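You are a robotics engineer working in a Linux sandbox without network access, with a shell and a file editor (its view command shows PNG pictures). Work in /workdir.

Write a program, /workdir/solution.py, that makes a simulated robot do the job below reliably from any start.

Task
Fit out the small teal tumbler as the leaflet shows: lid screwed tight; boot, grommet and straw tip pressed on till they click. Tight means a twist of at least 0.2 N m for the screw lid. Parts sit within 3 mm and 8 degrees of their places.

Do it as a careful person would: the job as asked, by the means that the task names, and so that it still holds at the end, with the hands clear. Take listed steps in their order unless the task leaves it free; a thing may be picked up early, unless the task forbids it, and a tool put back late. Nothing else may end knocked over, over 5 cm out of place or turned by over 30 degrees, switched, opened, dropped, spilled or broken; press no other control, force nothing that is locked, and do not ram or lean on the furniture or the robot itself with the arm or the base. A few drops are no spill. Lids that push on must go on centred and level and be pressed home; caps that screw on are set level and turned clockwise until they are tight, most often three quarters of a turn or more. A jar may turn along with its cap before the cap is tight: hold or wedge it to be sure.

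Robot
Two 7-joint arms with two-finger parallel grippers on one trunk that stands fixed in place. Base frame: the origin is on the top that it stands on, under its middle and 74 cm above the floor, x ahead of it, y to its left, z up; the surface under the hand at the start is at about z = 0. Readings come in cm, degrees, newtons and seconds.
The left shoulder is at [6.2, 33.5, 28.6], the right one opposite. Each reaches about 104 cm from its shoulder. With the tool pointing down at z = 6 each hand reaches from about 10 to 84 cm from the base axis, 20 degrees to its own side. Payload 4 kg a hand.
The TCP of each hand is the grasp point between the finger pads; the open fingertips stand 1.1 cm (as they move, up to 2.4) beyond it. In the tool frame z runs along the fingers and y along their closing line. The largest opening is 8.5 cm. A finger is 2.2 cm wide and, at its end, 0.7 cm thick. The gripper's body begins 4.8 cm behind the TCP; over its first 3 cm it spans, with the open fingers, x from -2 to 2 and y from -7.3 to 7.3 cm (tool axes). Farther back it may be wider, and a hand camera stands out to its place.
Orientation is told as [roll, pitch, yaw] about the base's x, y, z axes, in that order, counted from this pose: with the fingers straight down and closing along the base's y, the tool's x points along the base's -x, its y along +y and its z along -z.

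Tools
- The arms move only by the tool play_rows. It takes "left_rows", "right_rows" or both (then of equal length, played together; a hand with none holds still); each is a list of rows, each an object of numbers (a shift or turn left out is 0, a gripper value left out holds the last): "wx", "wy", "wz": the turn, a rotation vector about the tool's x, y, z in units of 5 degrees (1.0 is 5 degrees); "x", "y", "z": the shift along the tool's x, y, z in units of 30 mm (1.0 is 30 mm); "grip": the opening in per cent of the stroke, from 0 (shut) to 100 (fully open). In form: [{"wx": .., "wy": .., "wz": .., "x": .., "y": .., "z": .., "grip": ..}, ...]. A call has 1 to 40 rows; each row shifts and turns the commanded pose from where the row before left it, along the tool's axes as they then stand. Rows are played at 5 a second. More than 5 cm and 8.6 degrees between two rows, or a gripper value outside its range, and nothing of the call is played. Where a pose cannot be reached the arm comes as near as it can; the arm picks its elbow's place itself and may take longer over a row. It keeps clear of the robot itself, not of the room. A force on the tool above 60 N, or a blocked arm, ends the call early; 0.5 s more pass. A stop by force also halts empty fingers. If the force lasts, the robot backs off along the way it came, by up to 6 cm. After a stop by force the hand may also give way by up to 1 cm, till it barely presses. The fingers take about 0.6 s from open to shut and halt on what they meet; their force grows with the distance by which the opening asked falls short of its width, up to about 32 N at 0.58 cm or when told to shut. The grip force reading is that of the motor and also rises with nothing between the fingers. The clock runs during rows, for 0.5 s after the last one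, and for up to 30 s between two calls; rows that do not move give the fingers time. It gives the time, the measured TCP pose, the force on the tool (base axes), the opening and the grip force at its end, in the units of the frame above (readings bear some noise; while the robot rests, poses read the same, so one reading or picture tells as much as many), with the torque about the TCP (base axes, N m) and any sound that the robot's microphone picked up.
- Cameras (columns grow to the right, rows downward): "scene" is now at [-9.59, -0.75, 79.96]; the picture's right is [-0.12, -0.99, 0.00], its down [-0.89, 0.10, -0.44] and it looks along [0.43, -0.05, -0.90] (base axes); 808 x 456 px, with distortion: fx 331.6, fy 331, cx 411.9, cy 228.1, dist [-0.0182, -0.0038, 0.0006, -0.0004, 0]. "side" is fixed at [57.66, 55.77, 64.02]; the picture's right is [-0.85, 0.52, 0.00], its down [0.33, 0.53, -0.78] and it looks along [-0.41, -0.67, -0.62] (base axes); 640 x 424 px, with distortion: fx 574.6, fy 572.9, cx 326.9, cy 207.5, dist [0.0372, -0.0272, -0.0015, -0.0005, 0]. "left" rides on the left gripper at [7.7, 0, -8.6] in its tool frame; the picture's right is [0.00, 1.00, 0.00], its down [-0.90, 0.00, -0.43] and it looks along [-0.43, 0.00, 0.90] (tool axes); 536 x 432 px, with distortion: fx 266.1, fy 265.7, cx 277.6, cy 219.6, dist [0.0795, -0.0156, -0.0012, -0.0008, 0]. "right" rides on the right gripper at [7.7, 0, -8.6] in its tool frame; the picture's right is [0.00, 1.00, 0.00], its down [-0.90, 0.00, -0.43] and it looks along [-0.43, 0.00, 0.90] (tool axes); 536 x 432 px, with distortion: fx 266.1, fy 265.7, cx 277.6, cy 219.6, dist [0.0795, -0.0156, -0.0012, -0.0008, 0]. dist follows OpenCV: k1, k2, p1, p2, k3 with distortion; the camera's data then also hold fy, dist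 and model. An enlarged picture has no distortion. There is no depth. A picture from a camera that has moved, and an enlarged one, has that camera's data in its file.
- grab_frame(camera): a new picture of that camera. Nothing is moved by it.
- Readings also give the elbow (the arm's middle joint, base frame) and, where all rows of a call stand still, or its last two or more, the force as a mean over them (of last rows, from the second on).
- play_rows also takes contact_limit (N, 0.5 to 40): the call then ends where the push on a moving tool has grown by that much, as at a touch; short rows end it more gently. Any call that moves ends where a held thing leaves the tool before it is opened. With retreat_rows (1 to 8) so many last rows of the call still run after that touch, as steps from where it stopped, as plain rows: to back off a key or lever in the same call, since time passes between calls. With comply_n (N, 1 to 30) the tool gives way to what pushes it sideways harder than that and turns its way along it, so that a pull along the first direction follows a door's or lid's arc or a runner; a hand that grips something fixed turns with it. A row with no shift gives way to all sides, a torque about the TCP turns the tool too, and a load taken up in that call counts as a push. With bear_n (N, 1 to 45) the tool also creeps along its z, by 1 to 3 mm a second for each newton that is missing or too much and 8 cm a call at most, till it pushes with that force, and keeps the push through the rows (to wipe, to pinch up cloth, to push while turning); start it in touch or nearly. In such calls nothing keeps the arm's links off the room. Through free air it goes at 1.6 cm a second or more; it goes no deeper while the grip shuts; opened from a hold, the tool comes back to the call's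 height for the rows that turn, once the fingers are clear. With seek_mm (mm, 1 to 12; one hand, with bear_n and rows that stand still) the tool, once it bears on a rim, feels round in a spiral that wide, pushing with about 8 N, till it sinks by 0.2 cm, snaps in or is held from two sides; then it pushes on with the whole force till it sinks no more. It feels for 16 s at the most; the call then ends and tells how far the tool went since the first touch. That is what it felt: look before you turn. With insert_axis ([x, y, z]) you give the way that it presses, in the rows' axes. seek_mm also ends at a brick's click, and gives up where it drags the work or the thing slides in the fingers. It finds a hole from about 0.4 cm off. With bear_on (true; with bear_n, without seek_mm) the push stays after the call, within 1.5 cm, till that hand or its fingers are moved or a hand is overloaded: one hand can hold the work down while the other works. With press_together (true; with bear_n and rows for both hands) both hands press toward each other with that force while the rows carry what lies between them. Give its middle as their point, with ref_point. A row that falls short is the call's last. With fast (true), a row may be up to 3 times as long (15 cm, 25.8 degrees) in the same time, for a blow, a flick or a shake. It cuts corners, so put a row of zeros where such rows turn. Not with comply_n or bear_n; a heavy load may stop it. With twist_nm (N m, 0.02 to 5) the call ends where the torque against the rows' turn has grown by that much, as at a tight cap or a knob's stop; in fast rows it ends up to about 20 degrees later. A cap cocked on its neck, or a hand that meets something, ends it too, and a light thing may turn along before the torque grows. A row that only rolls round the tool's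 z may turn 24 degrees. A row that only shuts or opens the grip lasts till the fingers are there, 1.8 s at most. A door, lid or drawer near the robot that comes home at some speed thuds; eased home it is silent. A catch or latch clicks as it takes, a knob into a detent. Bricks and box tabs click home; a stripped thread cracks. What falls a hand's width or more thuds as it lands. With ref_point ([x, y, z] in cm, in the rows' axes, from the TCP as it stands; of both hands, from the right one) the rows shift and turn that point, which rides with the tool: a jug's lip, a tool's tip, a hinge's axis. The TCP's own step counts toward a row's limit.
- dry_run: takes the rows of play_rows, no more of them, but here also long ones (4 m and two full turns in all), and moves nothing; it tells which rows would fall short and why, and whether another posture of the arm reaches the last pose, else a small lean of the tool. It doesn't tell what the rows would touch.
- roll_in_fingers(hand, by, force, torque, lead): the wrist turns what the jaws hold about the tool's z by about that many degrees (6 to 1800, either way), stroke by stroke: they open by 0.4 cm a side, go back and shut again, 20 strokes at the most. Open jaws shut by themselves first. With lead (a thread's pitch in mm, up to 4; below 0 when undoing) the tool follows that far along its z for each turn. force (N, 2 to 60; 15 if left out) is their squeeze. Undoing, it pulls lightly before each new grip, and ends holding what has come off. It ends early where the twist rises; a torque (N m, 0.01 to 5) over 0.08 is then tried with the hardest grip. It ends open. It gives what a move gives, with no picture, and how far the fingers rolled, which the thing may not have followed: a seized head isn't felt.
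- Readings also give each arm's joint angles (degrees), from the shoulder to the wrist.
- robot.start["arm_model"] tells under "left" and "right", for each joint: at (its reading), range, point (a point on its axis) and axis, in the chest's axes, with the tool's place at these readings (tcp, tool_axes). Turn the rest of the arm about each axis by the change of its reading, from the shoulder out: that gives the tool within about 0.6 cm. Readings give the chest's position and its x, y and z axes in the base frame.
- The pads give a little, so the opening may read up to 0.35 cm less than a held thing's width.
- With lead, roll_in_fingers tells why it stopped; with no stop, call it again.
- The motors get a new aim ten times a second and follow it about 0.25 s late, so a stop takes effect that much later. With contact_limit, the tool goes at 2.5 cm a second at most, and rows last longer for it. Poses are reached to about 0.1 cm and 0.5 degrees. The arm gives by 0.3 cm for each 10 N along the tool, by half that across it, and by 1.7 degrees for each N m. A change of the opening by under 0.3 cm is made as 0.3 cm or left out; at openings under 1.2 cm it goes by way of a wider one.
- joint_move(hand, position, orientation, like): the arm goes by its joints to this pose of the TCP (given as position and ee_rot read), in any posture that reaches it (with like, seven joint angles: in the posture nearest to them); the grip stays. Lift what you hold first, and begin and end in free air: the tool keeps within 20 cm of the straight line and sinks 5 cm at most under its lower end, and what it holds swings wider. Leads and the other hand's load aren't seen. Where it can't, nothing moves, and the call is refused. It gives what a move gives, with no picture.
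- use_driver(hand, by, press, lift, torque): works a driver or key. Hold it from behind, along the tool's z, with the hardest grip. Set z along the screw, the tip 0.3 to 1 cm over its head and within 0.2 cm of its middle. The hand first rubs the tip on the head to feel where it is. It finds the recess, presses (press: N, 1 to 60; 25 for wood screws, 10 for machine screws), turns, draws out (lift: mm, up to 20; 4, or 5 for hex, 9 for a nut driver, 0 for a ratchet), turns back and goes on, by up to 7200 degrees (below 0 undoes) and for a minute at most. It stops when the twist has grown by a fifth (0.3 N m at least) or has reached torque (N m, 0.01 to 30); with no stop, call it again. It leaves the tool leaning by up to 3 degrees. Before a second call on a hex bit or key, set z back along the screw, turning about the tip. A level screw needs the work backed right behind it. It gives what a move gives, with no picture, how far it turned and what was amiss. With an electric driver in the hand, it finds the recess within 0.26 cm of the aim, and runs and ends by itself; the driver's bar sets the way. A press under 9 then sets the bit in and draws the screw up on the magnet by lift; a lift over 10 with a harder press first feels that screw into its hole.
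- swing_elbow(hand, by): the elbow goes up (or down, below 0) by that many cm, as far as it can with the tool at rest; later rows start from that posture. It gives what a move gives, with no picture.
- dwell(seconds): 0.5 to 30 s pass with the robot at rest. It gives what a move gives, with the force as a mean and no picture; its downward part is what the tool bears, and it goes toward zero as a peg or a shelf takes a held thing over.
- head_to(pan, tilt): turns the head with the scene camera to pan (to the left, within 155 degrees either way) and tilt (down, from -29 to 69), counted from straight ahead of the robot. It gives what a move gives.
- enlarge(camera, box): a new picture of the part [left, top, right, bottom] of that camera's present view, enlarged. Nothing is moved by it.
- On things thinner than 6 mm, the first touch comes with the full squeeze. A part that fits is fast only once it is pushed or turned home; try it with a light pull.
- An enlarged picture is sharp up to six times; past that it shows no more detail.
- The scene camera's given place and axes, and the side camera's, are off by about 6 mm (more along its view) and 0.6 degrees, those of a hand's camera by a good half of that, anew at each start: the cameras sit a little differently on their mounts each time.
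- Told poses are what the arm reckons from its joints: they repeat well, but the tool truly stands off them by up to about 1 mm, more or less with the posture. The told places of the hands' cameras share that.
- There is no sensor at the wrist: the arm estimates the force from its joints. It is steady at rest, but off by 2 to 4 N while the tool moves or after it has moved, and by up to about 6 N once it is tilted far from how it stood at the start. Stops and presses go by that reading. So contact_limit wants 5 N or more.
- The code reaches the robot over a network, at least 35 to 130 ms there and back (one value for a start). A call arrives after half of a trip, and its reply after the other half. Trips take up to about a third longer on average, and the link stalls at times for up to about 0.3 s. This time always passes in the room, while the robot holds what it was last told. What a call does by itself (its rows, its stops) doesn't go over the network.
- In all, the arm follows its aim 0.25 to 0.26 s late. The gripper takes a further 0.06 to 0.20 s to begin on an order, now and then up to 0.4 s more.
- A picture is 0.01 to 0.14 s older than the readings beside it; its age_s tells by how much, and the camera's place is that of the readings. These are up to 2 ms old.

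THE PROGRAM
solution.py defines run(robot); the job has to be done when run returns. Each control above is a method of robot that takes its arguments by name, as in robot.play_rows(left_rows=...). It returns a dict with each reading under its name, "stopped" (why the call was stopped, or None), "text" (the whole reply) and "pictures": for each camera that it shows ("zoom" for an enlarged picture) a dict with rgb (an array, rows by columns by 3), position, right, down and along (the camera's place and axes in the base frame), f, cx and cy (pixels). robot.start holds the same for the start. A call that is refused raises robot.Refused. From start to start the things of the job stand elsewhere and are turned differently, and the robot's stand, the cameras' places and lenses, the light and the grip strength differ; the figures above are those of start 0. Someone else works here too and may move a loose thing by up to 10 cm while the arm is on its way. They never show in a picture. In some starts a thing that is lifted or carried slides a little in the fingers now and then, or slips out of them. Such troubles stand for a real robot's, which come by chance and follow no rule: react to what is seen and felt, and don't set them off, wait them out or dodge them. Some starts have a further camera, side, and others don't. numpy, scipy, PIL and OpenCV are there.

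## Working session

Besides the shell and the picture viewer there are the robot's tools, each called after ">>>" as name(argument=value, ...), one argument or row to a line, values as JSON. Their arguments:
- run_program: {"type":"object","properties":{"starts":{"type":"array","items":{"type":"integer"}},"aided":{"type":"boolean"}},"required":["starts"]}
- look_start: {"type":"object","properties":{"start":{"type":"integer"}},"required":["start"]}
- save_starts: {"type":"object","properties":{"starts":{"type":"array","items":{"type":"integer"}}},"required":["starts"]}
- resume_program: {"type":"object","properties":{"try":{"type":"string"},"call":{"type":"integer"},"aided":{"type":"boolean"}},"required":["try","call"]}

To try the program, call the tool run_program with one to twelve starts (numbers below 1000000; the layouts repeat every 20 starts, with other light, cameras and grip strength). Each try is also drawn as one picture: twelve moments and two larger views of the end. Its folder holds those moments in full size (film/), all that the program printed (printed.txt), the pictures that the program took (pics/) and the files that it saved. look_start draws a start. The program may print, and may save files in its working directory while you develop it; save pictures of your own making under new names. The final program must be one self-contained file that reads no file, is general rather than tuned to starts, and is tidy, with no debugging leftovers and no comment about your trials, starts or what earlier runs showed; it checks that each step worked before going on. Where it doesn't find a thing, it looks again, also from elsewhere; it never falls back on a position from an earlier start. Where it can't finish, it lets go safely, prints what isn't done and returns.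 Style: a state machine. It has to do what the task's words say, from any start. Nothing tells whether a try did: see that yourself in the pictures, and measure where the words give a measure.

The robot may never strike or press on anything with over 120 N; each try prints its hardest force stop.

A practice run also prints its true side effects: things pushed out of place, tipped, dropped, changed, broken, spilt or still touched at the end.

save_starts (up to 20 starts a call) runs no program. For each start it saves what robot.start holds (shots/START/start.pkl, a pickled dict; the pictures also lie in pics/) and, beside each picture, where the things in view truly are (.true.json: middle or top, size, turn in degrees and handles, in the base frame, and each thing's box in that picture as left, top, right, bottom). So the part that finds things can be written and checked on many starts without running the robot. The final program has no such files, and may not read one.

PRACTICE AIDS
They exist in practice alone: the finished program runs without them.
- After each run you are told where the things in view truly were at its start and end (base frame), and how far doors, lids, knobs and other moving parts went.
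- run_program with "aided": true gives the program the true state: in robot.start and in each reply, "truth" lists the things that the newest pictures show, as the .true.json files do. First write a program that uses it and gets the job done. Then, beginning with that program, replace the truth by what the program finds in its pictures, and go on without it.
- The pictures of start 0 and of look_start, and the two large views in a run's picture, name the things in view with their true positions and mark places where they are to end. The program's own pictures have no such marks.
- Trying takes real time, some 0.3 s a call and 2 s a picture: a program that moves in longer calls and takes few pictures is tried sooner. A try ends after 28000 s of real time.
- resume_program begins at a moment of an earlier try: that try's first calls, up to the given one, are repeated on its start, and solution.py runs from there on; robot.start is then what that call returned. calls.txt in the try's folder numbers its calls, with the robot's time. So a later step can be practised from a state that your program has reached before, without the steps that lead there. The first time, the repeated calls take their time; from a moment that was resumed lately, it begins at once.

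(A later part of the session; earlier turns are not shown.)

```bash
cd /workdir; ls; wc -l src/*; cat w/lg.sh; cat build.sh
```

```text
__pycache__
build.sh
dev
mont.py
pics
runs
shots
show.sh
solution.py
src
start0
w
    19 src/00_head.py
    90 src/10_geometry.py
   107 src/20_kinematics.py
   184 src/30_shapes.py
   219 src/40_vision.py
   179 src/42_things.py
    93 src/44_find.py
   222 src/46_room.py
   318 src/50_arm.py
   249 src/60_plans.py
   551 src/70_job.py
  2231 total
#!/bin/bash
# lg.sh RUN [from] [to] [v]: compact log
d=$(ls -d /workdir/runs/$1* | head -1)
python3 - "$d/log.txt" "${2:-0}" "${3:-99999}" "${4:-}" <<'P'
import sys,re
f,a,b,v=sys.argv[1],int(sys.argv[2]),int(sys.argv[3]),sys.argv[4]; n=0
for l in open(f):
    l=l.rstrip(); m=re.match(r'  (\d+) ',l)
    if m: n=int(m[1])
    if not a<=n<=b: continue
    if m and 'v' not in v:
        if 'enlarge' in l: print(' ',n,'look',l.split()[2]); continue
        if not re.search(r'heard|reach|stop|force|touch|twist|block|grip0\.0|left the',l.split(' w=')[-1]+l[:22]): continue
    if m and ' joint ' in l and 'j' not in v and l.rstrip()[-1].isdigit(): continue
    if l.startswith('   after') and re.match(r'   after (next|recover|survey|prepare)',l): continue
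    if l.startswith('== next') or 'fit review' in l and 'r' not in v or 'fit calibrate' in l or 'fit register' in l: continue
    l=re.sub(r"stopped in row (\d+).*",r"STOP\1",l).replace("{'contact_limit':","{c"); l=re.sub(r" age \d+| Mz=\S+","",l); l=re.sub(r'\[ +','[',l); l=re.sub(r' +\]',']',l); l=re.sub(r'(?<=\S) +',' ',l).replace(', ',',').replace("'",'')
    print(l[:260])
P
#!/bin/bash
# build.sh [dev [RUN:CALL|- [stop expression] [extra file]]]
cd /workdir; cat src/*.py > solution.py
if [ "$1" = dev ]; then
  cat dev/harness.py >> solution.py
  if [ -n "$2" ] && [ "$2" != - ]; then
    f=$(ls -t runs/${2%:*}*/state_$(printf %04d ${2#*:})_*.pkl | head -1); echo $f
    python3 -c "import zlib,base64,sys; print('\n_RESUME =',base64.b64encode(zlib.compress(open('$f','rb').read())))" >> solution.py
  fi
  [ -n "$3" ] && printf '\n_STOP = """%s"""\n' "$3" >> solution.py
  [ -n "$4" ] && cat "$4" >> solution.py
fi
python3 -m py_compile solution.py && wc -l solution.py
```

```bash
cd /workdir; cat src/70_job.py
```

```text
# --------------------------------------------------------------------------- the job

State = enum.Enum('State', 'PREPARE SURVEY SEARCH NEXT INSPECT PICK HAND_OVER LINE_UP INSERT PRESS '
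                           'STRAIGHTEN RUN_DOWN TIGHTEN CHECK LAY_DOWN RECOVER FINISH GIVE_UP END')
HEAD_PANS = (0, 0, 12, -12)
PATIENCE = 12               # troubles with one part before the job is given up
LID_START = 0.45            # how far above its place the lid sits on the thread's start
PECKS = [(0, 0), (.14, 0), (-.14, 0), (0, .14), (0, -.14)]      # tried in turn where a part catches
TWISTS = (0.3, 0.45)        # N m, with a margin over the 0.2 that the lid needs


class Job:
    """The state machine. Each state is a method that returns the next state."""

    def __init__(self, robot):
        self.link, self.room = Link(robot), Room()
        self.arms = [Arm(self.link, side, self.room) for side in SIDES]
        self.arms[0].other, self.arms[1].other = self.arms[::-1]
        self.state = State.PREPARE
        self.part = self.room.parts[0]      # the part in work ...
        self.arm = self.arms[0]             # ... and the arm that works on it
        self.place = np.eye(4)              # where the lined-up part is to go
        self.entry = 0.                     # how far above that it enters, and ...
        self.mouth = np.zeros(2)            # ... how far aside
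        self.pinches = 0
        self.unsure = False                 # has one look shown a fault that a second has to confirm?
        self.clicks = 0                     # clicks heard before this part came near its place
        self.tight = False
        self.troubles = 0
        self.doubts = []

    def run(self):
        while self.state is not State.END:
            for arm in self.arms:
                arm.whim = min(self.troubles, 4.)
            ending = self.state in (State.GIVE_UP, State.FINISH)
            try:
                self.state = getattr(self, self.state.name.lower())()
            except Trouble as trouble:
                self.complain(trouble)
                self.state = State.END if ending else State.RECOVER
            if self.troubles > PATIENCE and not ending:
                self.state = State.GIVE_UP
        left = [part.name for part in self.room.parts if not part.fitted]
        print('Not done: ' + ', '.join(left) if left else 'The tumbler is fitted out.')

    def complain(self, trouble):
        print(f'{self.part.name}: {trouble}')
        self.troubles += 1

    # ---- getting to know the table

    def prepare(self):
        for arm in self.arms:
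            arm.rest()
        for arm in self.arms:
            arm.calibrate()
        return State.SURVEY

    def survey(self):
        """Finds what is missing with the scene camera."""
        room = self.room
        for arm in self.arms:
            arm.rest()
        self.link.call('head_to', pan=HEAD_PANS[self.troubles % len(HEAD_PANS)], tilt=64)
        scene = Camera(self.link, 'scene')
        whole = scene.look(scene.first_place, [(10, 55, 0), (10, -55, 0), (80, 0, 32)], 6.)
        if any(thing.pose is None for thing in room.fixtures):
            room.find_fixtures(whole)
        room.register(whole)
        scene.error = inv(scene.first_place) @ whole.camera
        views = [scene.look(scene.first_place, around(np.array([29., y, 2.]), np.array([19, 30, 0])), 6.)
                 for y in (21, -21)]
        boot = room.named['boot']
        if room.fitted() and not room.find_cup(views):
            if room.stack() != [boot]:
                raise Trouble('the tumbler is not seen standing')
            boot.fitted = False
        if room.stack() == [boot]:
            boot.fitted = self.boot_is_ready(slack=1.5)
        taken = room.stack() + [arm.part for arm in self.arms]
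        room.survey(views, [part for part in room.parts if part not in taken])
        return State.NEXT

    def search(self):
        """Looks for the part from above, all over the table, with the hand cameras."""
        for x, y in ((24, 0), (24, 22), (24, -22), (42, 0), (42, 24), (42, -24), (28, 42), (28, -42), (14, 12), (14, -12)):
            arm = self.look_down(np.array([x, y, 0.]), (17., 22., 28.))
            view = arm.look(around(np.array([x, y, 0.]), 13.))
            fit = self.room.look_for(self.part, [view], self.part.rests)
            if fit and fit.merit > 0.45:
                self.room.note(self.part, fit.pose)
                return State.INSPECT
        self.room.mistakes.clear()
        raise Trouble('it is nowhere to be seen')

    def look_down(self, point, heights, part=None):
        arm, joints, tool = plan_look(self.room, self.arms, point, heights, part)
        arm.other.rest()
        arm.travel(joints, tool)
        return arm

    def next(self):
        left = [part for part in self.room.parts if not part.fitted]
        if not left:
            return State.FINISH
        if left[0] is not self.part:
            self.part, self.troubles, self.pinches, self.doubts = left[0], 0, 0, []
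        for self.arm in (arm for arm in self.arms if arm.part):
            return State.LINE_UP if self.arm.part is self.part else State.LAY_DOWN
        if self.room.placed:
            return State.CHECK
        return State.SEARCH if self.part.pose is None else State.INSPECT

    def inspect(self):
        """Measures from above how the part lies."""
        room, part = self.room, self.part
        middle = part.middle()
        self.arm = arm = self.look_down(np.r_[middle[:2], part.heights(part.pose).max()], (7.5, 11., 16.), part)
        arm.grip(STROKE)
        wide = arm.look(around(middle, part.radius + 7))
        room.review(wide, middle, [part])
        for reach in (2. + part.radius / 2, 13.):
            fit = room.look_for(part, [wide], part.rests, (middle, reach), count=8)
            if fit and fit.merit > 0.3 and part.radius < 2.5:
                spot = part.middle(fit.pose)
                fit = room.look_for(part, [arm.look(around(spot, 3.), 6.)], part.rests, (spot, 2.), count=10)
            if fit and fit.merit > 0.42:
                break
        else:
            room.mistakes.append((part, middle))
            part.pose = None
            raise Trouble('it is not where it was seen')
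        room.note(part, room.settled(part, fit))
        if part.name == 'boot' and self.boot_is_ready():
            part.pose, part.fitted = upright(part.pose, 0.), True
            return State.NEXT
        return State.PICK

    def boot_is_ready(self, slack=0.5):
        """Does the boot stand on the table, with room to work all round?"""
        boot = self.room.named['boot']
        x, y, z = spot = boot.pose[:3, 3]
        if between(boot.pose[:3, 2], UP) > 5 or abs(z) > 0.5:
            return False
        here, best = self.room.crowding(np.array([spot, socket(self.room, boot)[0][:3, 3]]), 3., [boot])
        return 15 < x < 42 and abs(y) < 31 and here < best + slack

    # ---- taking a part

    def pick(self):
        room, part = self.room, self.part
        way = plan_pick(room, self.arms, part, self.doubts)
        if way is None:
            raise Trouble('no hand can take it')
        self.doubts.append(way)
        self.arm = arm = way.arm
        arm.other.rest()
        arm.grip(way.grasp.opening)
        arm.travel(way.joints, way.start)
        view = arm.look(around(carry(way.pose, part.hull), 1.))
        fit = refit(part, way.pose, [view], at_rest(way.pose, .3), room.screens([part]), 2000, 0.3)
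        if fit.merit < 0.4:
            raise Trouble('it has moved')
        tool = fit.pose @ way.grip
        part.pose = fit.pose
        arm.move(tool @ shift(z=-norm(way.start[:3, 3] - tool[:3, 3])))
        arm.move(tool, step=0.5, contact_limit=7)
        arm.take(part, way.grasp, inv(arm.pose) @ fit.pose)
        lift = (self.entry + 3) * UP if room.placed else self.way_out(arm)
        part.pose = room.placed = None
        arm.move(shift(*lift) @ arm.aim, step=0.5, contact_limit=15)
        if not arm.holds():
            raise Trouble('it slipped out of the fingers')
        return State.LINE_UP if way.fits else State.HAND_OVER

    def way_out(self, arm):
        """The lift that keeps the part and the hand farthest from their neighbours."""
        lifts = np.concatenate([[4 * UP], spin(np.tile([1.5, 4.], (8, 1)), np.arange(8) * np.pi / 4)])
        if arm.part.in_holder():
            return lifts[0]
        steps = shift(*np.moveaxis(lifts[:, None] * np.array([.3, .6, 1.])[:, None], -1, 0))
        gaps = gap_to_solids(place_balls(steps @ arm.pose, arm.tool_balls()), self.room.solids([arm.part]))
        return lifts[np.argmax(np.minimum(gaps, 1.).mean(1) + 0.1 * (lifts[:, 0] ** 2 + lifts[:, 1] ** 2 == 0))]

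    def hand_over(self):
        """The other hand takes the part by its top."""
        giver, taker, part = self.arm, self.arm.other, self.part
        giver.see_hold(giver.look(giver.load_points()))
        plan = plan_meeting(self.room, giver, 5.)
        if plan is None:
            return State.LAY_DOWN
        giver.travel(plan.joints[giver], plan.poses[giver])
        taker.grip(plan.way.grasp.opening)
        taker.travel(plan.joints[taker], plan.poses[taker])
        if not giver.holds():
            raise Trouble('it slipped out of the fingers')
        giver.see_hold(taker.look(giver.load_points()), (.25, .25, .25))
        pose = giver.pose @ giver.hold @ plan.way.flip
        taker.move(pose @ plan.way.grip @ shift(z=-3))
        taker.move(pose @ plan.way.grip, step=0.5, contact_limit=8)
        taker.take(part, plan.way.grasp, inv(taker.pose) @ pose)
        self.arm = taker
        giver.let_go()
        giver.back_off(6)
        return State.LINE_UP

    # ---- putting it on

    def line_up(self):
        """Brings the part over its place, and corrects for what the camera shows."""
        room, arm, part = self.room, self.arm, self.part
        arm.other.rest()
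        self.place, self.entry = socket(room, part)
        hover, joints, cost = plan_place(room, arm, part, arm.grasp, arm.hold, self.place, self.entry)
        if not np.isfinite(cost) or between(arm.hold[:3, 2], -UP) > 40:
            return State.HAND_OVER
        self.place = self.place @ turn('z', azimuth((hover @ arm.hold)[:3, 0]))
        self.clicks = self.link.clicks
        arm.travel(joints, hover)
        self.mouth = np.zeros(2)
        for gap in (HOVER, 1.2):
            arm.move(self.tool_over(self.entry + gap))
            if not arm.holds():
                raise Trouble('it slipped out of the fingers')
            mouth = around(self.place[:3, 3] + (self.entry - 0.5) * UP, 3.8)
            whole = gap == HOVER or part.top < 5
            view = arm.look(np.r_[mouth, arm.load_points()] if whole else mouth, 5.)
            arm.see_hold(view, whole=whole)
            if room.fitted():
                self.see_place(view, arm.load(), 0.6 if gap == HOVER else 0.15)
        return State.INSERT

    def tool_over(self, height):
        """The tool's pose that holds the part level at that height over its place."""
        hold = self.arm.hold
        aside = self.mouth * np.clip(height - self.entry + 2, 0, 1)
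        return shift(*aside, height) @ self.place @ inv(levelled(hold, hold[:3, 3], 1.5))

    def see_cup(self, view, screens, slack):
        """Corrects the tumbler's place by a hand camera's view."""
        room = self.room
        cup = room.cup(room.fitted())
        axes = shift(*cup.pose[:2, 3], min(cup.heights(cup.pose).max(), 14.))
        screens = screens + figures(room.fitted()[6:])
        fit = Fit(cup.bodies, cup.pose, [view], axes, (slack, slack, .01, .03, .03, 15 * slack), screens).search().polish()
        if fit.score < 0.4:
            raise Trouble('the tumbler is not where it was')
        room.move_cup(shift(*fit.step[:2]) @ cup.pose @ turn('z', np.degrees(fit.step[5])) @ inv(cup.pose))
        self.place[:2, 3] = room.named['boot'].pose[:2, 3]

    def see_lean(self, view, parts, screens):
        """Measures how the straw, with the tip if that is among the parts, leans in the grommet."""
        axes = shift(*self.room.named['grommet'].middle())
        fit = Fit(figures(parts), np.eye(4), [view], axes,
                  (.02, .02, .01, 3., 3., 0.), screens + self.room.screens(parts)).search().polish()
        for part in parts if fit.score > 0.5 else ():
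            part.pose = fit.pose @ part.pose

    def see_place(self, view, screens, slack):
        self.see_cup(view, screens, slack)
        straw = self.room.named['straw']
        if straw.fitted:
            self.see_lean(view, [straw], screens)
            self.mouth = carry(straw.pose, straw.top * UP[None])[0, :2] - self.place[:2, 3]

    def height(self):
        """How far the held part is above its place."""
        return (self.arm.pose @ self.arm.hold)[2, 3] - self.place[2, 3]

    def clicked(self):
        return self.link.clicks > self.clicks

    def insert(self):
        """Lowers the part till it bears, and presses a push fit home."""
        arm, part = self.arm, self.part
        first_touch = LID_START if part.name == 'lid' else 0.5 if part.click is not None else 0.
        for offset in PECKS:
            peck = shift(*arm.aim[:2, :2] @ offset)
            aside = peck @ arm.poise(peck @ self.tool_over(self.entry + 0.4 + part.slant / 20), arm.hold[:3, 3])
            if part.slant:
                self.hook_over(aside)
            for height, step in ((self.entry - 1., 0.2), (first_touch + 0.7, 0.5), (-0.5, 0.2)):
                if not 0 <= height < 0.6 and height < self.height() and arm.feel(aside @ self.tool_over(height), step):
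                    break
            if not arm.holds():
                raise Trouble('it slipped out of the fingers')
            if self.height() < first_touch + 0.35 and part.click is not None:
                self.push(arm, 24.)
            if self.clicked() or self.height() < (first_touch + 0.35 if part.click is None else 0.3):
                break
        else:
            raise Trouble('it does not go in')
        part.pose = shift(*self.mouth * (part.name == 'tip'), first_touch * (not self.clicked())) @ self.place
        self.room.placed = part if part.name != 'boot' else None
        arm.let_go()
        arm.glide(shift(z=max(4., self.entry + 2) if part.top < 10 else 4.) @ arm.aim, step=1.)
        self.troubles += not self.room.placed
        return State.CHECK if self.room.placed else State.INSPECT

    def hook_over(self, aside):
        """Brings a ring down over the neck with one side low, so that it cannot catch on the rim."""
        for height, ahead in ((0.8, 0.25), (0.05, 0.25), (0., -0.12), (-0.55, -0.12)):
            tool = aside @ self.tool_over(self.entry + height)
            ring = frame((tool @ self.arm.hold)[:3, 3], UP, tool[:3, 0])
            if self.arm.feel(ring @ shift(ahead) @ turn('y', self.part.slant) @ inv(ring) @ tool, 0.25):
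                return

    def push(self, arm, most):
        """Presses down in small steps till the click comes."""
        for _ in range(14):
            if self.clicked() or arm.reading('force')[2] > most:
                break
            arm.glide(shift(z=-0.12) @ arm.aim)

    def press(self):
        """Presses a push fit home with the fingertips on its top."""
        arm, part = self.arm, self.part
        opening = max(0., 2 * part.click - PAD_THICKNESS)
        tools = shift(*part.pose[:3, 3]) @ shift(z=part.top + fingertip(opening)) @ turn('z', SPINS) @ HANG
        runs = shift(z=[2., -1.]) @ tools[:, None]
        index, joints, _ = best_way(arm, runs, 0 * SPINS, self.room.solids(self.room.fitted() + [part]), 1 / 50)
        if index is None:
            raise Trouble('no hand can press it')
        arm.grip(opening)
        arm.travel(joints, runs[index, 0])
        arm.glide(runs[index, 1], step=0.2, contact_limit=6)
        self.push(arm, 36.)
        arm.move(runs[index, 0])
        if not self.clicked():
            raise Trouble('it does not click')
        part.pose = shift(*part.pose[:2, 3], self.place[2, 3])
        return State.CHECK

    def check(self):
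        """Looks whether the part sits as it should."""
        room, part = self.room, self.part
        top = max(part.heights(part.pose).max(), self.place[2, 3] + self.entry)
        self.arm = arm = self.look_down(np.r_[part.pose[:2, 3], top], (5., 8., 12.))
        view = arm.look(around(np.r_[part.pose[:2, 3], top - 2], 6.5 if part.name in ('handle', 'daisy') else 4.5))
        self.see_cup(view, part.figure(), 0.4)
        stem = {'straw': [part], 'tip': [room.named['straw'], part]}.get(part.name)
        if stem:
            self.see_lean(view, stem, [])
        close, loose = (refit(part, part.pose, [view], slack, room.screens([part]), 2000, 0.25)
                        for slack in ((.03, .03, .3, .5, .5, 10.), (.4, .4, .4, 8., 8., 10.)))
        fit = loose if loose.merit > close.merit + 0.1 else close
        if not (self.clicked() and part.click is not None):
            seen = fit.merit > 0.35
            fault = self.fault(fit.pose) if seen else 'it is not seen in its place'
            self.unsure = bool(fault) and not self.unsure
            if fault:
                self.complain(fault)
            if self.unsure:
                return State.CHECK
            if not seen:
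                part.pose = room.placed = None
                return State.SURVEY
            part.pose = fit.pose
            if fault:
                return State.PICK
        if part.click is not None and not self.clicked():
            return State.PRESS
        if part.name == 'lid' and not self.tight:
            return State.RUN_DOWN if part.pose[2, 3] > self.place[2, 3] + 0.2 else State.TIGHTEN
        part.pose = shift(z=self.place[2, 3] - part.pose[2, 3]) @ part.pose
        if not stem:
            part.pose = upright(shift(*self.place[:3, 3] - part.pose[:3, 3]) @ part.pose, self.place[2, 3])
        elif self.pinches < 3 and between(stem[0].pose[:3, 2], UP) > (1.2 if self.pinches or part is stem[0] else 0):
            return State.STRAIGHTEN
        part.fitted, room.placed = True, None
        return State.NEXT

    def fault(self, pose):
        """What is wrong, if anything, with the part sitting on the tumbler in that pose."""
        part, offset = self.part, pose[:3, 3] - self.place[:3, 3]
        home = self.tight if part.name == 'lid' else part.click is None
        if between(pose[:3, 2], UP) > 7.5:
            return 'it sits askew'
        if offset[2] > (0.28 if home else 0.8):
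            return 'it sits too high'
        if norm(offset[:2]) > {'straw': 2., 'tip': 0.7}.get(part.name, 0.28):
            return 'it sits off centre'
        if part.name == 'daisy' and abs(wrap(azimuth((inv(self.room.named['handle'].pose) @ pose)[:3, 0]), 60)) > 5:
            return 'no petal points along the handle'
        return None

    def straighten(self):
        """Stands the straw upright by two pinches, crosswise and centred on the tumbler's axis."""
        room, arm, part = self.room, self.arm, self.part
        self.pinches += 1
        height = (17.9 if part.name == 'tip' else 15.6) + fingertip(1.)
        tools = shift(*self.place[:2, 3], height) @ turn('z', SPINS) @ HANG
        runs = tools[:, None] @ np.array([shift(z=-5.), np.eye(4), turn('z', 90)])
        index, joints, _ = best_way(arm, runs, 0 * SPINS, room.solids(room.fitted() + [part]), 1 / 50)
        if index is None:
            raise Trouble('no hand can stand the straw upright')
        arm.grip(4.)
        arm.travel(joints, runs[index, 0])
        for tool in runs[index, 1:]:
            arm.move(shift(z=0.6) @ tool, step=1.)
            self.see_cup(arm.look(around(room.named['grommet'].middle(), 4.)), part.figure(), 0.15)
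            tool[:2, 3] = self.place[:2, 3]
            arm.poise(tool, 1.5 * UP)
            arm.grip(0)
            arm.grip(4.)
        arm.back_off(5)
        for piece in (room.named['straw'], part):
            piece.pose = shift(*self.place[:2, 3], self.place[2, 3] + piece.seat - part.seat)
        return State.CHECK

    # ---- the lid

    def run_down(self):
        """Screws the lid down; the tumbler turns along at the end."""
        for _ in range(2):
            self.turn_lid(STROKE_ANGLE)
        self.see_handle()
        return State.TIGHTEN

    def turn_lid(self, sweep):
        """Turns the lid clockwise in one stroke of the wrist, bearing on it."""
        lid = self.part
        way = plan_turn(self.room, self.arms, sweep)
        if way is None:
            raise Trouble('no hand can turn it')
        arm, joints, start = way
        self.arm = arm
        arm.other.rest()
        arm.grip(lid.grasps[0].opening)
        arm.travel(joints, start)
        self.onto_lid(arm)
        arm.take(lid, lid.grasps[0], inv(arm.pose) @ lid.pose)
        arm.play([{'wz': 2.}] * int(sweep / 10), bear_n=8)
        arm.aim = arm.pose
        lid.pose = shift(z=max(-LID_START / 2, self.place[2, 3] - lid.pose[2, 3])) @ lid.pose
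        arm.let_go()
        arm.back_off(3.5)

    def onto_lid(self, arm):
        """Looks at the lid from just above it and comes down round it."""
        lid = self.part
        fit = refit(lid, lid.pose, [arm.look(around(lid.middle(), 4.))], (.4, .4, .05, .5, .5, 0.), tries=2000)
        if fit.merit < 0.35:
            raise Trouble('the tumbler is not where it was')
        self.room.move_cup(shift(*fit.step[:2]))
        goal = arm.aim @ shift(z=3.5)
        goal[:2, 3] = lid.pose[:2, 3]
        arm.move(goal @ shift(z=-2.5))
        arm.move(goal, step=0.5, contact_limit=7)

    def see_handle(self):
        """Finds where the handle points after the tumbler may have turned."""
        room, arm, handle = self.room, self.arm, self.room.named['handle']
        for _ in range(3):
            arm.glide(shift(z=3) @ arm.aim)
            view = arm.look(around(handle.pose[:3, 3] - 2 * UP, 7.))
            pose = aim_bow(handle, handle.pose, view, room.screens([handle]))
            if pose is not None:
                handle.pose = upright(pose, handle.pose[2, 3])
                return
            arm.move(arm.aim @ turn('z', -100))
        raise Trouble('the handle is not in sight')

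    def tighten(self):
        """One hand steadies the tumbler while the other twists the lid tight."""
        room, lid, sweep = self.room, self.part, 48.
        plan = plan_tightening(room, self.arms, sweep)
        if plan is None:
            self.complain('the handle is in the way of a steadying hand')
            self.turn_lid(70.)
            self.see_handle()
            return State.TIGHTEN
        holder, turner = plan.holder, plan.holder.other
        turner.rest()
        holder.grip(7.8)
        holder.travel(plan.clasp_joints, plan.clasp[0])
        turner.grip(lid.grasps[0].opening)
        turner.travel(plan.twist_joints, plan.twist[0])
        before = lid.pose[:3, 3]
        self.onto_lid(turner)
        clasp = shift(*lid.pose[:3, 3] - before) @ plan.clasp
        holder.move(clasp[0])
        holder.move(clasp[-1], step=0.5, contact_limit=8)
        if abs(holder.grip(0) - 5.7) > 0.5:
            raise Trouble('the steadying hand missed the tumbler')
        start = turner.aim
        for _ in range(12):
            turner.take(lid, lid.grasps[0], inv(turner.pose) @ lid.pose)
            self.tight = bool(turner.play([{'wz': 0.4}] * int(sweep / 2 - 6), twist_nm=TWISTS[0])['stopped'])
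            if self.tight:
                turner.play([{'wz': 0.4}] * 6, twist_nm=TWISTS[1])
            turner.aim = turner.pose
            turner.let_go()
            if self.tight:
                break
            turner.move(start)
        holder.grip(7.8)
        holder.back_off(7)
        turner.back_off(4)
        turner.rest()
        holder.rest()
        if not self.tight:
            raise Trouble('it does not get tight')
        lid.pose = shift(*lid.pose[:2, 3], self.place[2, 3])
        return State.CHECK

    # ---- when something has gone wrong

    def lay_down(self):
        """Puts the held part down at a free place."""
        arm, part = self.arm, self.arm.part
        self.troubles += 1
        arm.other.rest()
        joints, (above, down) = plan_lay(self.room, arm)
        arm.travel(joints, above)
        arm.feel(down, 0.25)
        part.pose = arm.pose @ arm.hold
        arm.let_go()
        arm.back_off(5)
        return State.NEXT

    def recover(self):
        """Frees the hands, so that the table can be looked at afresh."""
        room = self.room
        for arm in self.arms:
            arm.aim = arm.pose
            if arm.part and not arm.holds() and not room.placed:
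                over_cup = room.fitted() and norm((arm.pose @ arm.hold - self.place)[:2, 3]) < 2
                arm.part.pose, room.placed = (self.place.copy(), arm.part) if over_cup else (None, None)
            if room.placed or not (arm.part and arm.holds()):
                arm.part = None
                arm.grip(max(arm.opening + 1.8, 3.))
        for arm in sorted(self.arms, key=lambda arm: arm.part is not None):
            arm.retreat()
        return State.SURVEY if all(arm.camera for arm in self.arms) else State.PREPARE

    def finish(self):
        for arm in self.arms:
            arm.rest()
        return State.END

    def give_up(self):
        self.recover()
        for self.arm in (arm for arm in self.arms if arm.part):
            self.lay_down()
        return State.FINISH


def run(robot):
    Job(robot).run()
```

```bash
cd /workdir; cat src/00_head.py src/10_geometry.py src/20_kinematics.py src/30_shapes.py
```

```text
"""Fits out the teal tumbler as its leaflet shows."""
import copy
import enum
import functools
import warnings
from types import SimpleNamespace

import cv2
import numpy as np
from numpy.linalg import inv, norm
from scipy.sparse.csgraph import dijkstra
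from scipy.spatial import cKDTree
from scipy.spatial.transform import Rotation


class Trouble(Exception):
    """A step went wrong and has to be begun anew."""


# --------------------------------------------------------------------------- geometry
# A pose is a 4 x 4 matrix, or a stack of them. Lengths are in cm, angles in degrees.

UP = np.array([0., 0., 1.])
HANG = np.diag([-1., 1., -1., 1.])      # the tool, fingers down, at roll = pitch = yaw = 0


def unit(v):
    v = np.asarray(v, float)
    return v / np.maximum(norm(v, axis=-1, keepdims=True), 1e-9)


def shift(x=0., y=0., z=0.):
    x, y, z = np.broadcast_arrays(x, y, z)
    pose = np.tile(np.eye(4), x.shape + (1, 1))
    pose[..., :3, 3] = np.stack([x, y, z], -1)
    return pose


def turn(axis, angle):
    """A turn about 'x', 'y' or 'z'."""
    angle = np.radians(angle)
    i, j = {'x': (1, 2), 'y': (2, 0), 'z': (0, 1)}[axis]
    pose = np.tile(np.eye(4), np.shape(angle) + (1, 1))
    pose[..., i, i] = pose[..., j, j] = np.cos(angle)
    pose[..., j, i] = np.sin(angle)
    pose[..., i, j] = -np.sin(angle)
    return pose


def nudge(step):
    """The pose made of a shift (step[:3]) and a rotation vector in radians (step[3:])."""
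    pose = shift(*step[:3])
    pose[:3, :3] = Rotation.from_rotvec(step[3:]).as_matrix()
    return pose


def frame(origin, z, x=(1., 0.01, 0.02)):
    """The pose at origin with this z axis, and its x axis as near to x as can be."""
    z = unit(z)
    y = unit(np.cross(z, x))
    pose = shift(*origin)
    pose[:3, :3] = np.column_stack([np.cross(y, z), y, z])
    return pose


def carry(pose, points):
    """Points (n x 3) given in the frame of each pose, in the outer frame."""
    return points @ np.swapaxes(pose[..., :3, :3], -1, -2) + pose[..., None, :3, 3]


def pairs(a, b):
    """Every product of a pose of the stack a with a pose of the stack b."""
    return (np.reshape(a, (-1, 1, 4, 4)) @ np.reshape(b, (1, -1, 4, 4))).reshape(-1, 4, 4)


def between(a, b):
    """The angle between two directions."""
    return np.degrees(np.arccos(np.clip(np.sum(unit(a) * unit(b), -1), -1, 1)))


def azimuth(v):
    return np.degrees(np.arctan2(v[..., 1], v[..., 0]))


def wrap(angle, period=360.):
    return (angle + period / 2) % period - period / 2


class Solid:
    """A box, or a cylinder about z, that the arms keep clear of."""

    def __init__(self, pose, half_size, cylinder=False):
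        self.pose, self.half, self.cylinder = pose, np.array(half_size, float), cylinder

    def distance(self, points):
        local = np.abs((points - self.pose[:3, 3]) @ self.pose[:3, :3])
        if self.cylinder:
            local = np.stack([np.hypot(local[..., 0], local[..., 1]), local[..., 2]], -1)
        over = local - self.half
        return norm(np.maximum(over, 0), axis=-1) + np.minimum(over.max(-1), 0)

    def moved(self, pose):
        return Solid(pose @ self.pose, self.half, self.cylinder)


def rod(radius, bottom, top, x=0., y=0.):
    return Solid(shift(x, y, (bottom + top) / 2), (radius, (top - bottom) / 2), cylinder=True)


# --------------------------------------------------------------------------- the arms' build

SIDES = {'left': 1., 'right': -1.}
UPPER_ARM, FOREARM, HAND = 42.08, 31.45, 30.95
JOINT_RANGE = np.array([175., 126., 175., 145., 175., 117., 175.])
JOINT_RESERVE = np.array([25., 15., 25., 8., 25., 12., 25.])
SWINGS = np.arange(-45., 76., 15.)      # of the elbow, outward about the shoulder-wrist line
STROKE = 8.5
PAD_WIDTH, PAD_LENGTH, PAD_THICKNESS = 2.2, 3.75, 0.7


def shoulder(side):
    return np.array([6., 33. * SIDES[side], 28.58])


def forward(side, joints):
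    """Elbow, wrist and tool pose for joint angles."""
    s, q = SIDES[side], np.moveaxis(joints, -1, 0)
    upper = shift(*shoulder(side)) @ turn('z', -s * q[0]) @ turn('y', q[1])
    upper = upper @ shift(0, 1.18 * s, UPPER_ARM)
    fore = upper @ turn('z', s * q[2]) @ turn('y', q[3]) @ shift(0, -1.28 * s, FOREARM)
    tool = fore @ turn('z', s * q[4]) @ turn('y', q[5]) @ turn('z', s * q[6] + 180)
    return upper[..., :3, 3], fore[..., :3, 3], tool @ shift(z=HAND)


def inverse(side, tool, swing):
    """Joint angles, elbow up, for tool poses and swings of the elbow."""
    s, swing = SIDES[side], np.radians(swing)[..., None]
    wrist = tool[..., :3, 3] - HAND * tool[..., :3, 2] - shoulder(side) + 0 * swing
    reach = wrist
    for _ in range(3):
        along = unit(reach)
        length = np.clip(norm(reach, axis=-1, keepdims=True),
                         15., UPPER_ARM + FOREARM - 0.01)
        lift = np.arccos((UPPER_ARM ** 2 + length ** 2 - FOREARM ** 2) / (2 * UPPER_ARM * length))
        up = unit(UP - along * along[..., 2:])
        across = np.cos(swing) * up + np.sin(swing) * s * np.cross(up, along)
        upper = np.cos(lift) * along + np.sin(lift) * across
        q1, q2 = azimuth(upper), between(upper, UP)
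        first = turn('z', q1) @ turn('y', q2)
        fore = np.einsum('...ji,...j->...i', first[..., :3, :3], along * length - UPPER_ARM * upper)
        q3, q4 = azimuth(fore), between(fore, UP)
        second = first @ turn('z', q3) @ turn('y', q4)
        reach = wrist - 1.18 * s * first[..., :3, 1] + 1.28 * s * second[..., :3, 1]
    rest = np.swapaxes(second[..., :3, :3], -1, -2) @ tool[..., :3, :3]
    q5, q6 = azimuth(rest[..., 2]), between(rest[..., 2], UP)
    q7 = np.degrees(np.arctan2(-rest[..., 2, 1], rest[..., 2, 0]))
    return np.stack([-s * q1, q2, s * q3, q4, s * q5, q6, s * q7], -1)


def strain(joints):
    """A cost that grows toward the joints' stops and the singular postures."""
    room = JOINT_RANGE - np.abs(joints)
    cost = np.sum(np.maximum(0, 1 - room / JOINT_RESERVE) ** 2, -1)
    for joint, least in ((1, 25.), (3, 45.), (5, 20.)):
        cost = cost + 2 * np.maximum(0, 1 - joints[..., joint] / least) ** 2
    return np.where((room.min(-1) < 2) | (joints[..., 3] < 15), np.inf, cost)


def fingertip(opening):
    """How far the fingertips stand beyond the TCP."""
    return 1.1 + 5.715 * (np.sqrt(1 - (opening / 11.43 - 0.1) ** 2) - 0.766)


def hand_balls(opening):
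    """Balls (x, y, z, radius in the tool frame) that cover the gripper and the wrist."""
    h, e = opening / 2, fingertip(opening)
    finger = [(x, h + 0.35, e - 0.35, 0.36) for x in (-0.75, 0., 0.75)]
    finger += [(x, h + 0.7, e - back, 0.7) for x in (-0.45, 0.45) for back in (1.2, 2.2, 3.2)]
    for x in (-0.7, 0.7):
        finger += [(x, h + 0.6, e - 5., 1.2), (x, h + 2., e - 4.9, 1.2), (x, 5.9, -7.6, 1.3),
                   (x, h / 2 + 3.9, e / 2 - 6.2, 1.2), (x, 2.3, -7.5, 2.2)]
    body = [(0, 0, -11.5, 4.), (0, 0, -15.5, 4.2), (0, 0, -20, 4.3), (0, 0, -25.5, 4.7),
            (0, 0, -HAND, 5.), (8.3, 0, -11.2, 2.2), (5.3, 0, -13, 1.2), (-4.4, 0, -11.4, 2.4)]
    body += [(6.6, y, -17, 2.3) for y in (-3, 0, 3)]
    return np.array(finger + [(x, -y, z, r) for x, y, z, r in finger] + body)


def link_balls(side, joints):
    """Balls (base frame) that cover the upper arm and the forearm."""
    elbow, wrist, _ = forward(side, joints)
    centres = [shoulder(side) + (elbow - shoulder(side)) * t for t in (0.2, 0.4, 0.6, 0.8, 1.)]
    centres += [elbow + (wrist - elbow) * t for t in (0.2, 0.4, 0.6, 0.8)]
    centres = np.stack(centres, -2)
    return np.concatenate([centres, np.full(centres.shape[:-1] + (1,), 5.3)], -1)


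def place_balls(pose, balls):
    centres = carry(pose, balls[:, :3])
    return np.concatenate([centres, np.broadcast_to(balls[:, 3:], centres.shape[:-1] + (1,))], -1)


def gap_to_solids(balls, solids):
    gap = balls[..., 2]
    for solid in solids:
        gap = np.minimum(gap, solid.distance(balls[..., :3]))
    return np.min(gap - balls[..., 3], -1)


def gap_to_balls(balls, others):
    a, b = balls[..., :3], others[..., :3]
    square = (np.sum(a * a, -1)[..., :, None] + np.sum(b * b, -1)[..., None, :]
              - 2 * a @ np.swapaxes(b, -1, -2))
    gap = np.sqrt(np.maximum(square, 0)) - balls[..., :, None, 3] - others[..., None, :, 3]
    return gap.min((-1, -2))


# --------------------------------------------------------------------------- shapes as a camera sees them
# A body gives its outline from an eye as rows of: point (3), tangent (3), outward normal (3),
# weight. It also tells which points it hides from that eye.

def spin(section, angles):
    """Vectors (r, z) of a section, turned about z."""
    return np.column_stack([section[:, 0] * np.cos(angles), section[:, 0] * np.sin(angles), section[:, 1]])


def share_out(counts):
    """For so many samples on each piece: every sample's piece, and its place (0 to 1) along it."""
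    piece = np.repeat(np.arange(len(counts)), counts)
    return piece, (np.arange(len(piece)) % counts[piece] + 0.5) / counts[piece]


class Body:
    pose, back = np.eye(4), np.eye(3)

    def moved(self, pose):
        body = copy.copy(self)
        body.pose = pose @ self.pose
        body.back = inv(body.pose[:3, :3].T)
        return body

    def local(self, points):
        return (points - self.pose[:3, 3]) @ self.back

    def rows(self, points, tangents, normals, weights):
        turned = self.pose[:3, :3].T
        return np.column_stack([carry(self.pose, points), tangents @ turned, normals @ turned, weights])

    def hides(self, points, eye):
        return np.zeros(len(points), bool)


class Wires(Body):
    """Lines on a body that hides nothing; each is a list of corners."""

    def __init__(self, lines):
        self.starts = np.concatenate([line[:-1] for line in lines], dtype=float)
        self.ways = np.concatenate([np.diff(line, axis=0) for line in lines], dtype=float)

    def sample(self, spacing):
        k, along = share_out((norm(self.ways, axis=1) / spacing).astype(int) + 1)
        return k, self.starts[k] + along[:, None] * self.ways[k], unit(self.ways[k])

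    def outline(self, eye, spacing):
        k, points, tangents = self.sample(spacing)
        return self.rows(points, tangents, 0 * points, np.ones(len(k)))


class Block(Wires):
    """A box about the origin."""

    def __init__(self, *half_size):
        self.half = np.array(half_size)
        axes = np.eye(3)
        self.faces = np.array([(a * axes[k - 1], b * axes[k - 2])
                               for k in range(3) for a in (-1, 1) for b in (-1, 1)])
        super().__init__([[(f + g + end * np.cross(f, g)) * self.half for end in (-1, 1)] for f, g in self.faces])

    def outline(self, eye, spacing):
        k, points, tangents = self.sample(spacing)
        facing = np.einsum('nij,nj->ni', self.faces[k], self.local(eye) - points) > 0
        weights = np.where(facing.all(1), 0.5, 1.)
        return self.rows(points, tangents, unit(self.faces[k].sum(1)), weights)[facing.any(1)]

    def skin(self, spacing):
        """Points spread over the top, a hair above it."""
        x, y = np.meshgrid(*(np.arange(spacing / 2 - half, half, spacing) for half in self.half[:2]))
        return carry(self.pose, np.column_stack([x.ravel(), y.ravel(), np.full(x.size, self.half[2] + 0.02)]))

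    def hides(self, points, eye):
        start = self.local(points)
        way = self.local(eye) - start + 1e-9
        near, far = np.sort([(-self.half - start) / way, (self.half - start) / way], 0)
        return np.maximum(near.max(-1), 0) < np.minimum(far.min(-1), 1)


class Lathe(Body):
    """A body of revolution about z, from the corners (r, z) of its section, anticlockwise."""

    def __init__(self, *corners):
        self.corners = np.array(corners, float)
        self.sides = np.roll(self.corners, -1, 0) - self.corners
        self.lengths = norm(self.sides, axis=1)
        self.normals = unit(self.sides[:, ::-1] * [1, -1])
        self.bends = between(np.roll(self.normals, 1, 0), self.normals)

    def outline(self, eye, spacing):
        eye = self.local(eye)
        return np.concatenate([self._rims(eye, spacing), self._flanks(eye, spacing)])

    def _rims(self, eye, spacing):
        radii = self.corners[:, 0]
        counts = np.clip(2 * np.pi * radii / spacing, 12, 120) * (radii > 0) * (self.bends > 25)
        k, angles = share_out(counts.astype(int))
        angles = 2 * np.pi * angles
        sight = np.column_stack([eye[0] * np.cos(angles) + eye[1] * np.sin(angles), eye[2] + 0 * angles])
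        before, after = (np.sum((sight - self.corners[k]) * self.normals[side], 1) > 0 for side in (k - 1, k))
        weights = np.where(before != after, 1., np.minimum(0.6, self.bends[k] / 130))
        tangents = np.column_stack([-np.sin(angles), np.cos(angles), 0 * angles])
        normals = spin(unit(self.normals[k - 1] + self.normals[k]), angles)
        return self.rows(spin(self.corners[k], angles), tangents, normals, weights)[before | after]

    def _flanks(self, eye, spacing):
        (r, z), (out, up) = self.corners.T, self.normals.T
        cosine = (r - up / np.maximum(out, 0.3) * (eye[2] - z)) / max(np.hypot(*eye[:2]), 1e-6)
        counts = (self.lengths / spacing + 0.5) * (out > 0.3) * (np.abs(cosine) < 1)
        k, along = (np.tile(values, 2) for values in share_out(counts.astype(int)))
        angles = np.arctan2(eye[1], eye[0]) + np.repeat([-1, 1], len(k) // 2) * np.arccos(cosine[k])
        return self.rows(spin(self.corners[k] + along[:, None] * self.sides[k], angles),
                         spin(unit(self.sides[k]), angles), spin(self.normals[k], angles), np.ones(len(k)))

    def skin(self, spacing):
        """Points spread evenly over the surface, a hair above it."""
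        k, along = share_out((self.lengths / spacing + 0.8).astype(int))
        rings = self.corners[k] + along[:, None] * self.sides[k] + 0.02 * self.normals[k]
        k, angles = share_out((2 * np.pi * np.abs(rings[:, 0]) / spacing).astype(int))
        return carry(self.pose, spin(rings[k], 2 * np.pi * angles))

    def hides(self, points, eye):
        start = self.local(points)[:, None]
        way = self.local(eye) - start
        rise = np.where(np.abs(self.sides[:, 1]) < 1e-3, 1e-3, self.sides[:, 1])
        height = (start[..., 2] - self.corners[:, 1]) / rise
        climb = way[..., 2] / rise
        radius, growth = self.corners[:, 0] + height * self.sides[:, 0], climb * self.sides[:, 0]
        a = np.sum(way[..., :2] ** 2, -1) - growth ** 2
        b = np.sum(way[..., :2] * start[..., :2], -1) - radius * growth
        square = b * b - a * (np.sum(start[..., :2] ** 2, -1) - radius ** 2)
        hidden = np.zeros(len(points), bool)
        for sign in (-1, 1):
            t = (sign * np.sqrt(np.abs(square)) - b) / np.where(a == 0, 1e-9, a)
            share = height + t * climb
            hidden |= np.any((square > 0) & (t > 0) & (t < 1) & (share >= 0) & (share <= 1), 1)
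        return hidden


def drum(radius, bottom, top):
    return Lathe((0, bottom), (radius, bottom), (radius, top), (0, top))


def tube(radius, *corners):
    return [drum(radius, 0, norm(b - a)).moved(frame(a, b - a))
            for a, b in zip(np.array(corners), np.array(corners[1:]))]


def moved(bodies, pose):
    return [body.moved(pose) for body in bodies]


def in_sight(points, eye, bodies):
    seen = np.ones(len(points), bool)
    for body in bodies:
        seen[seen] = ~body.hides(points[seen], eye)
    return seen


def pad_edges(opening):
    """The edges of the finger pads that the hand's own camera sees, in the tool frame."""
    half, end, radius = 1.09, fingertip(opening), 0.47
    arc = np.radians([0, 25, 50, 70, 90])
    nose = list(zip(half - radius + radius * np.cos(arc), end - radius + radius * np.sin(arc)))
    root = end - PAD_LENGTH
    face = [(half, root)] + nose + [(-x, z) for x, z in nose[::-1]] + [(-half, root)]
    lines = []
    for side in (-1, 1):
        inner, seam, outer = side * (opening / 2 + np.array([0.01, 0.17, 0.67]))
        lines += [[(x, inner, z) for x, z in face],
                  [(half, seam, root), (half, seam, end - radius)],
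                  [(half, outer, root), (half, outer, end - radius)],
                  [(half, seam, root), (half, outer, root)],
                  [(nose[1][0], y, nose[1][1]) for y in (inner, outer)]]
    return Wires(lines)


def finger_blocks(opening):
    """Boxes that hide about as much as the fingers do, in the tool frame."""
    links = ((0.33, 1.87, (1.1, 0.33, 1.87)), (0.95, 2.8, (0.8, 0.35, 2.2)), (1.6, 6.5, (1.9, 1.5, 2.7)))
    return [Block(*half).moved(shift(0, side * (opening / 2 + out), fingertip(opening) - back))
            for side in (-1, 1) for out, back, half in links]
```

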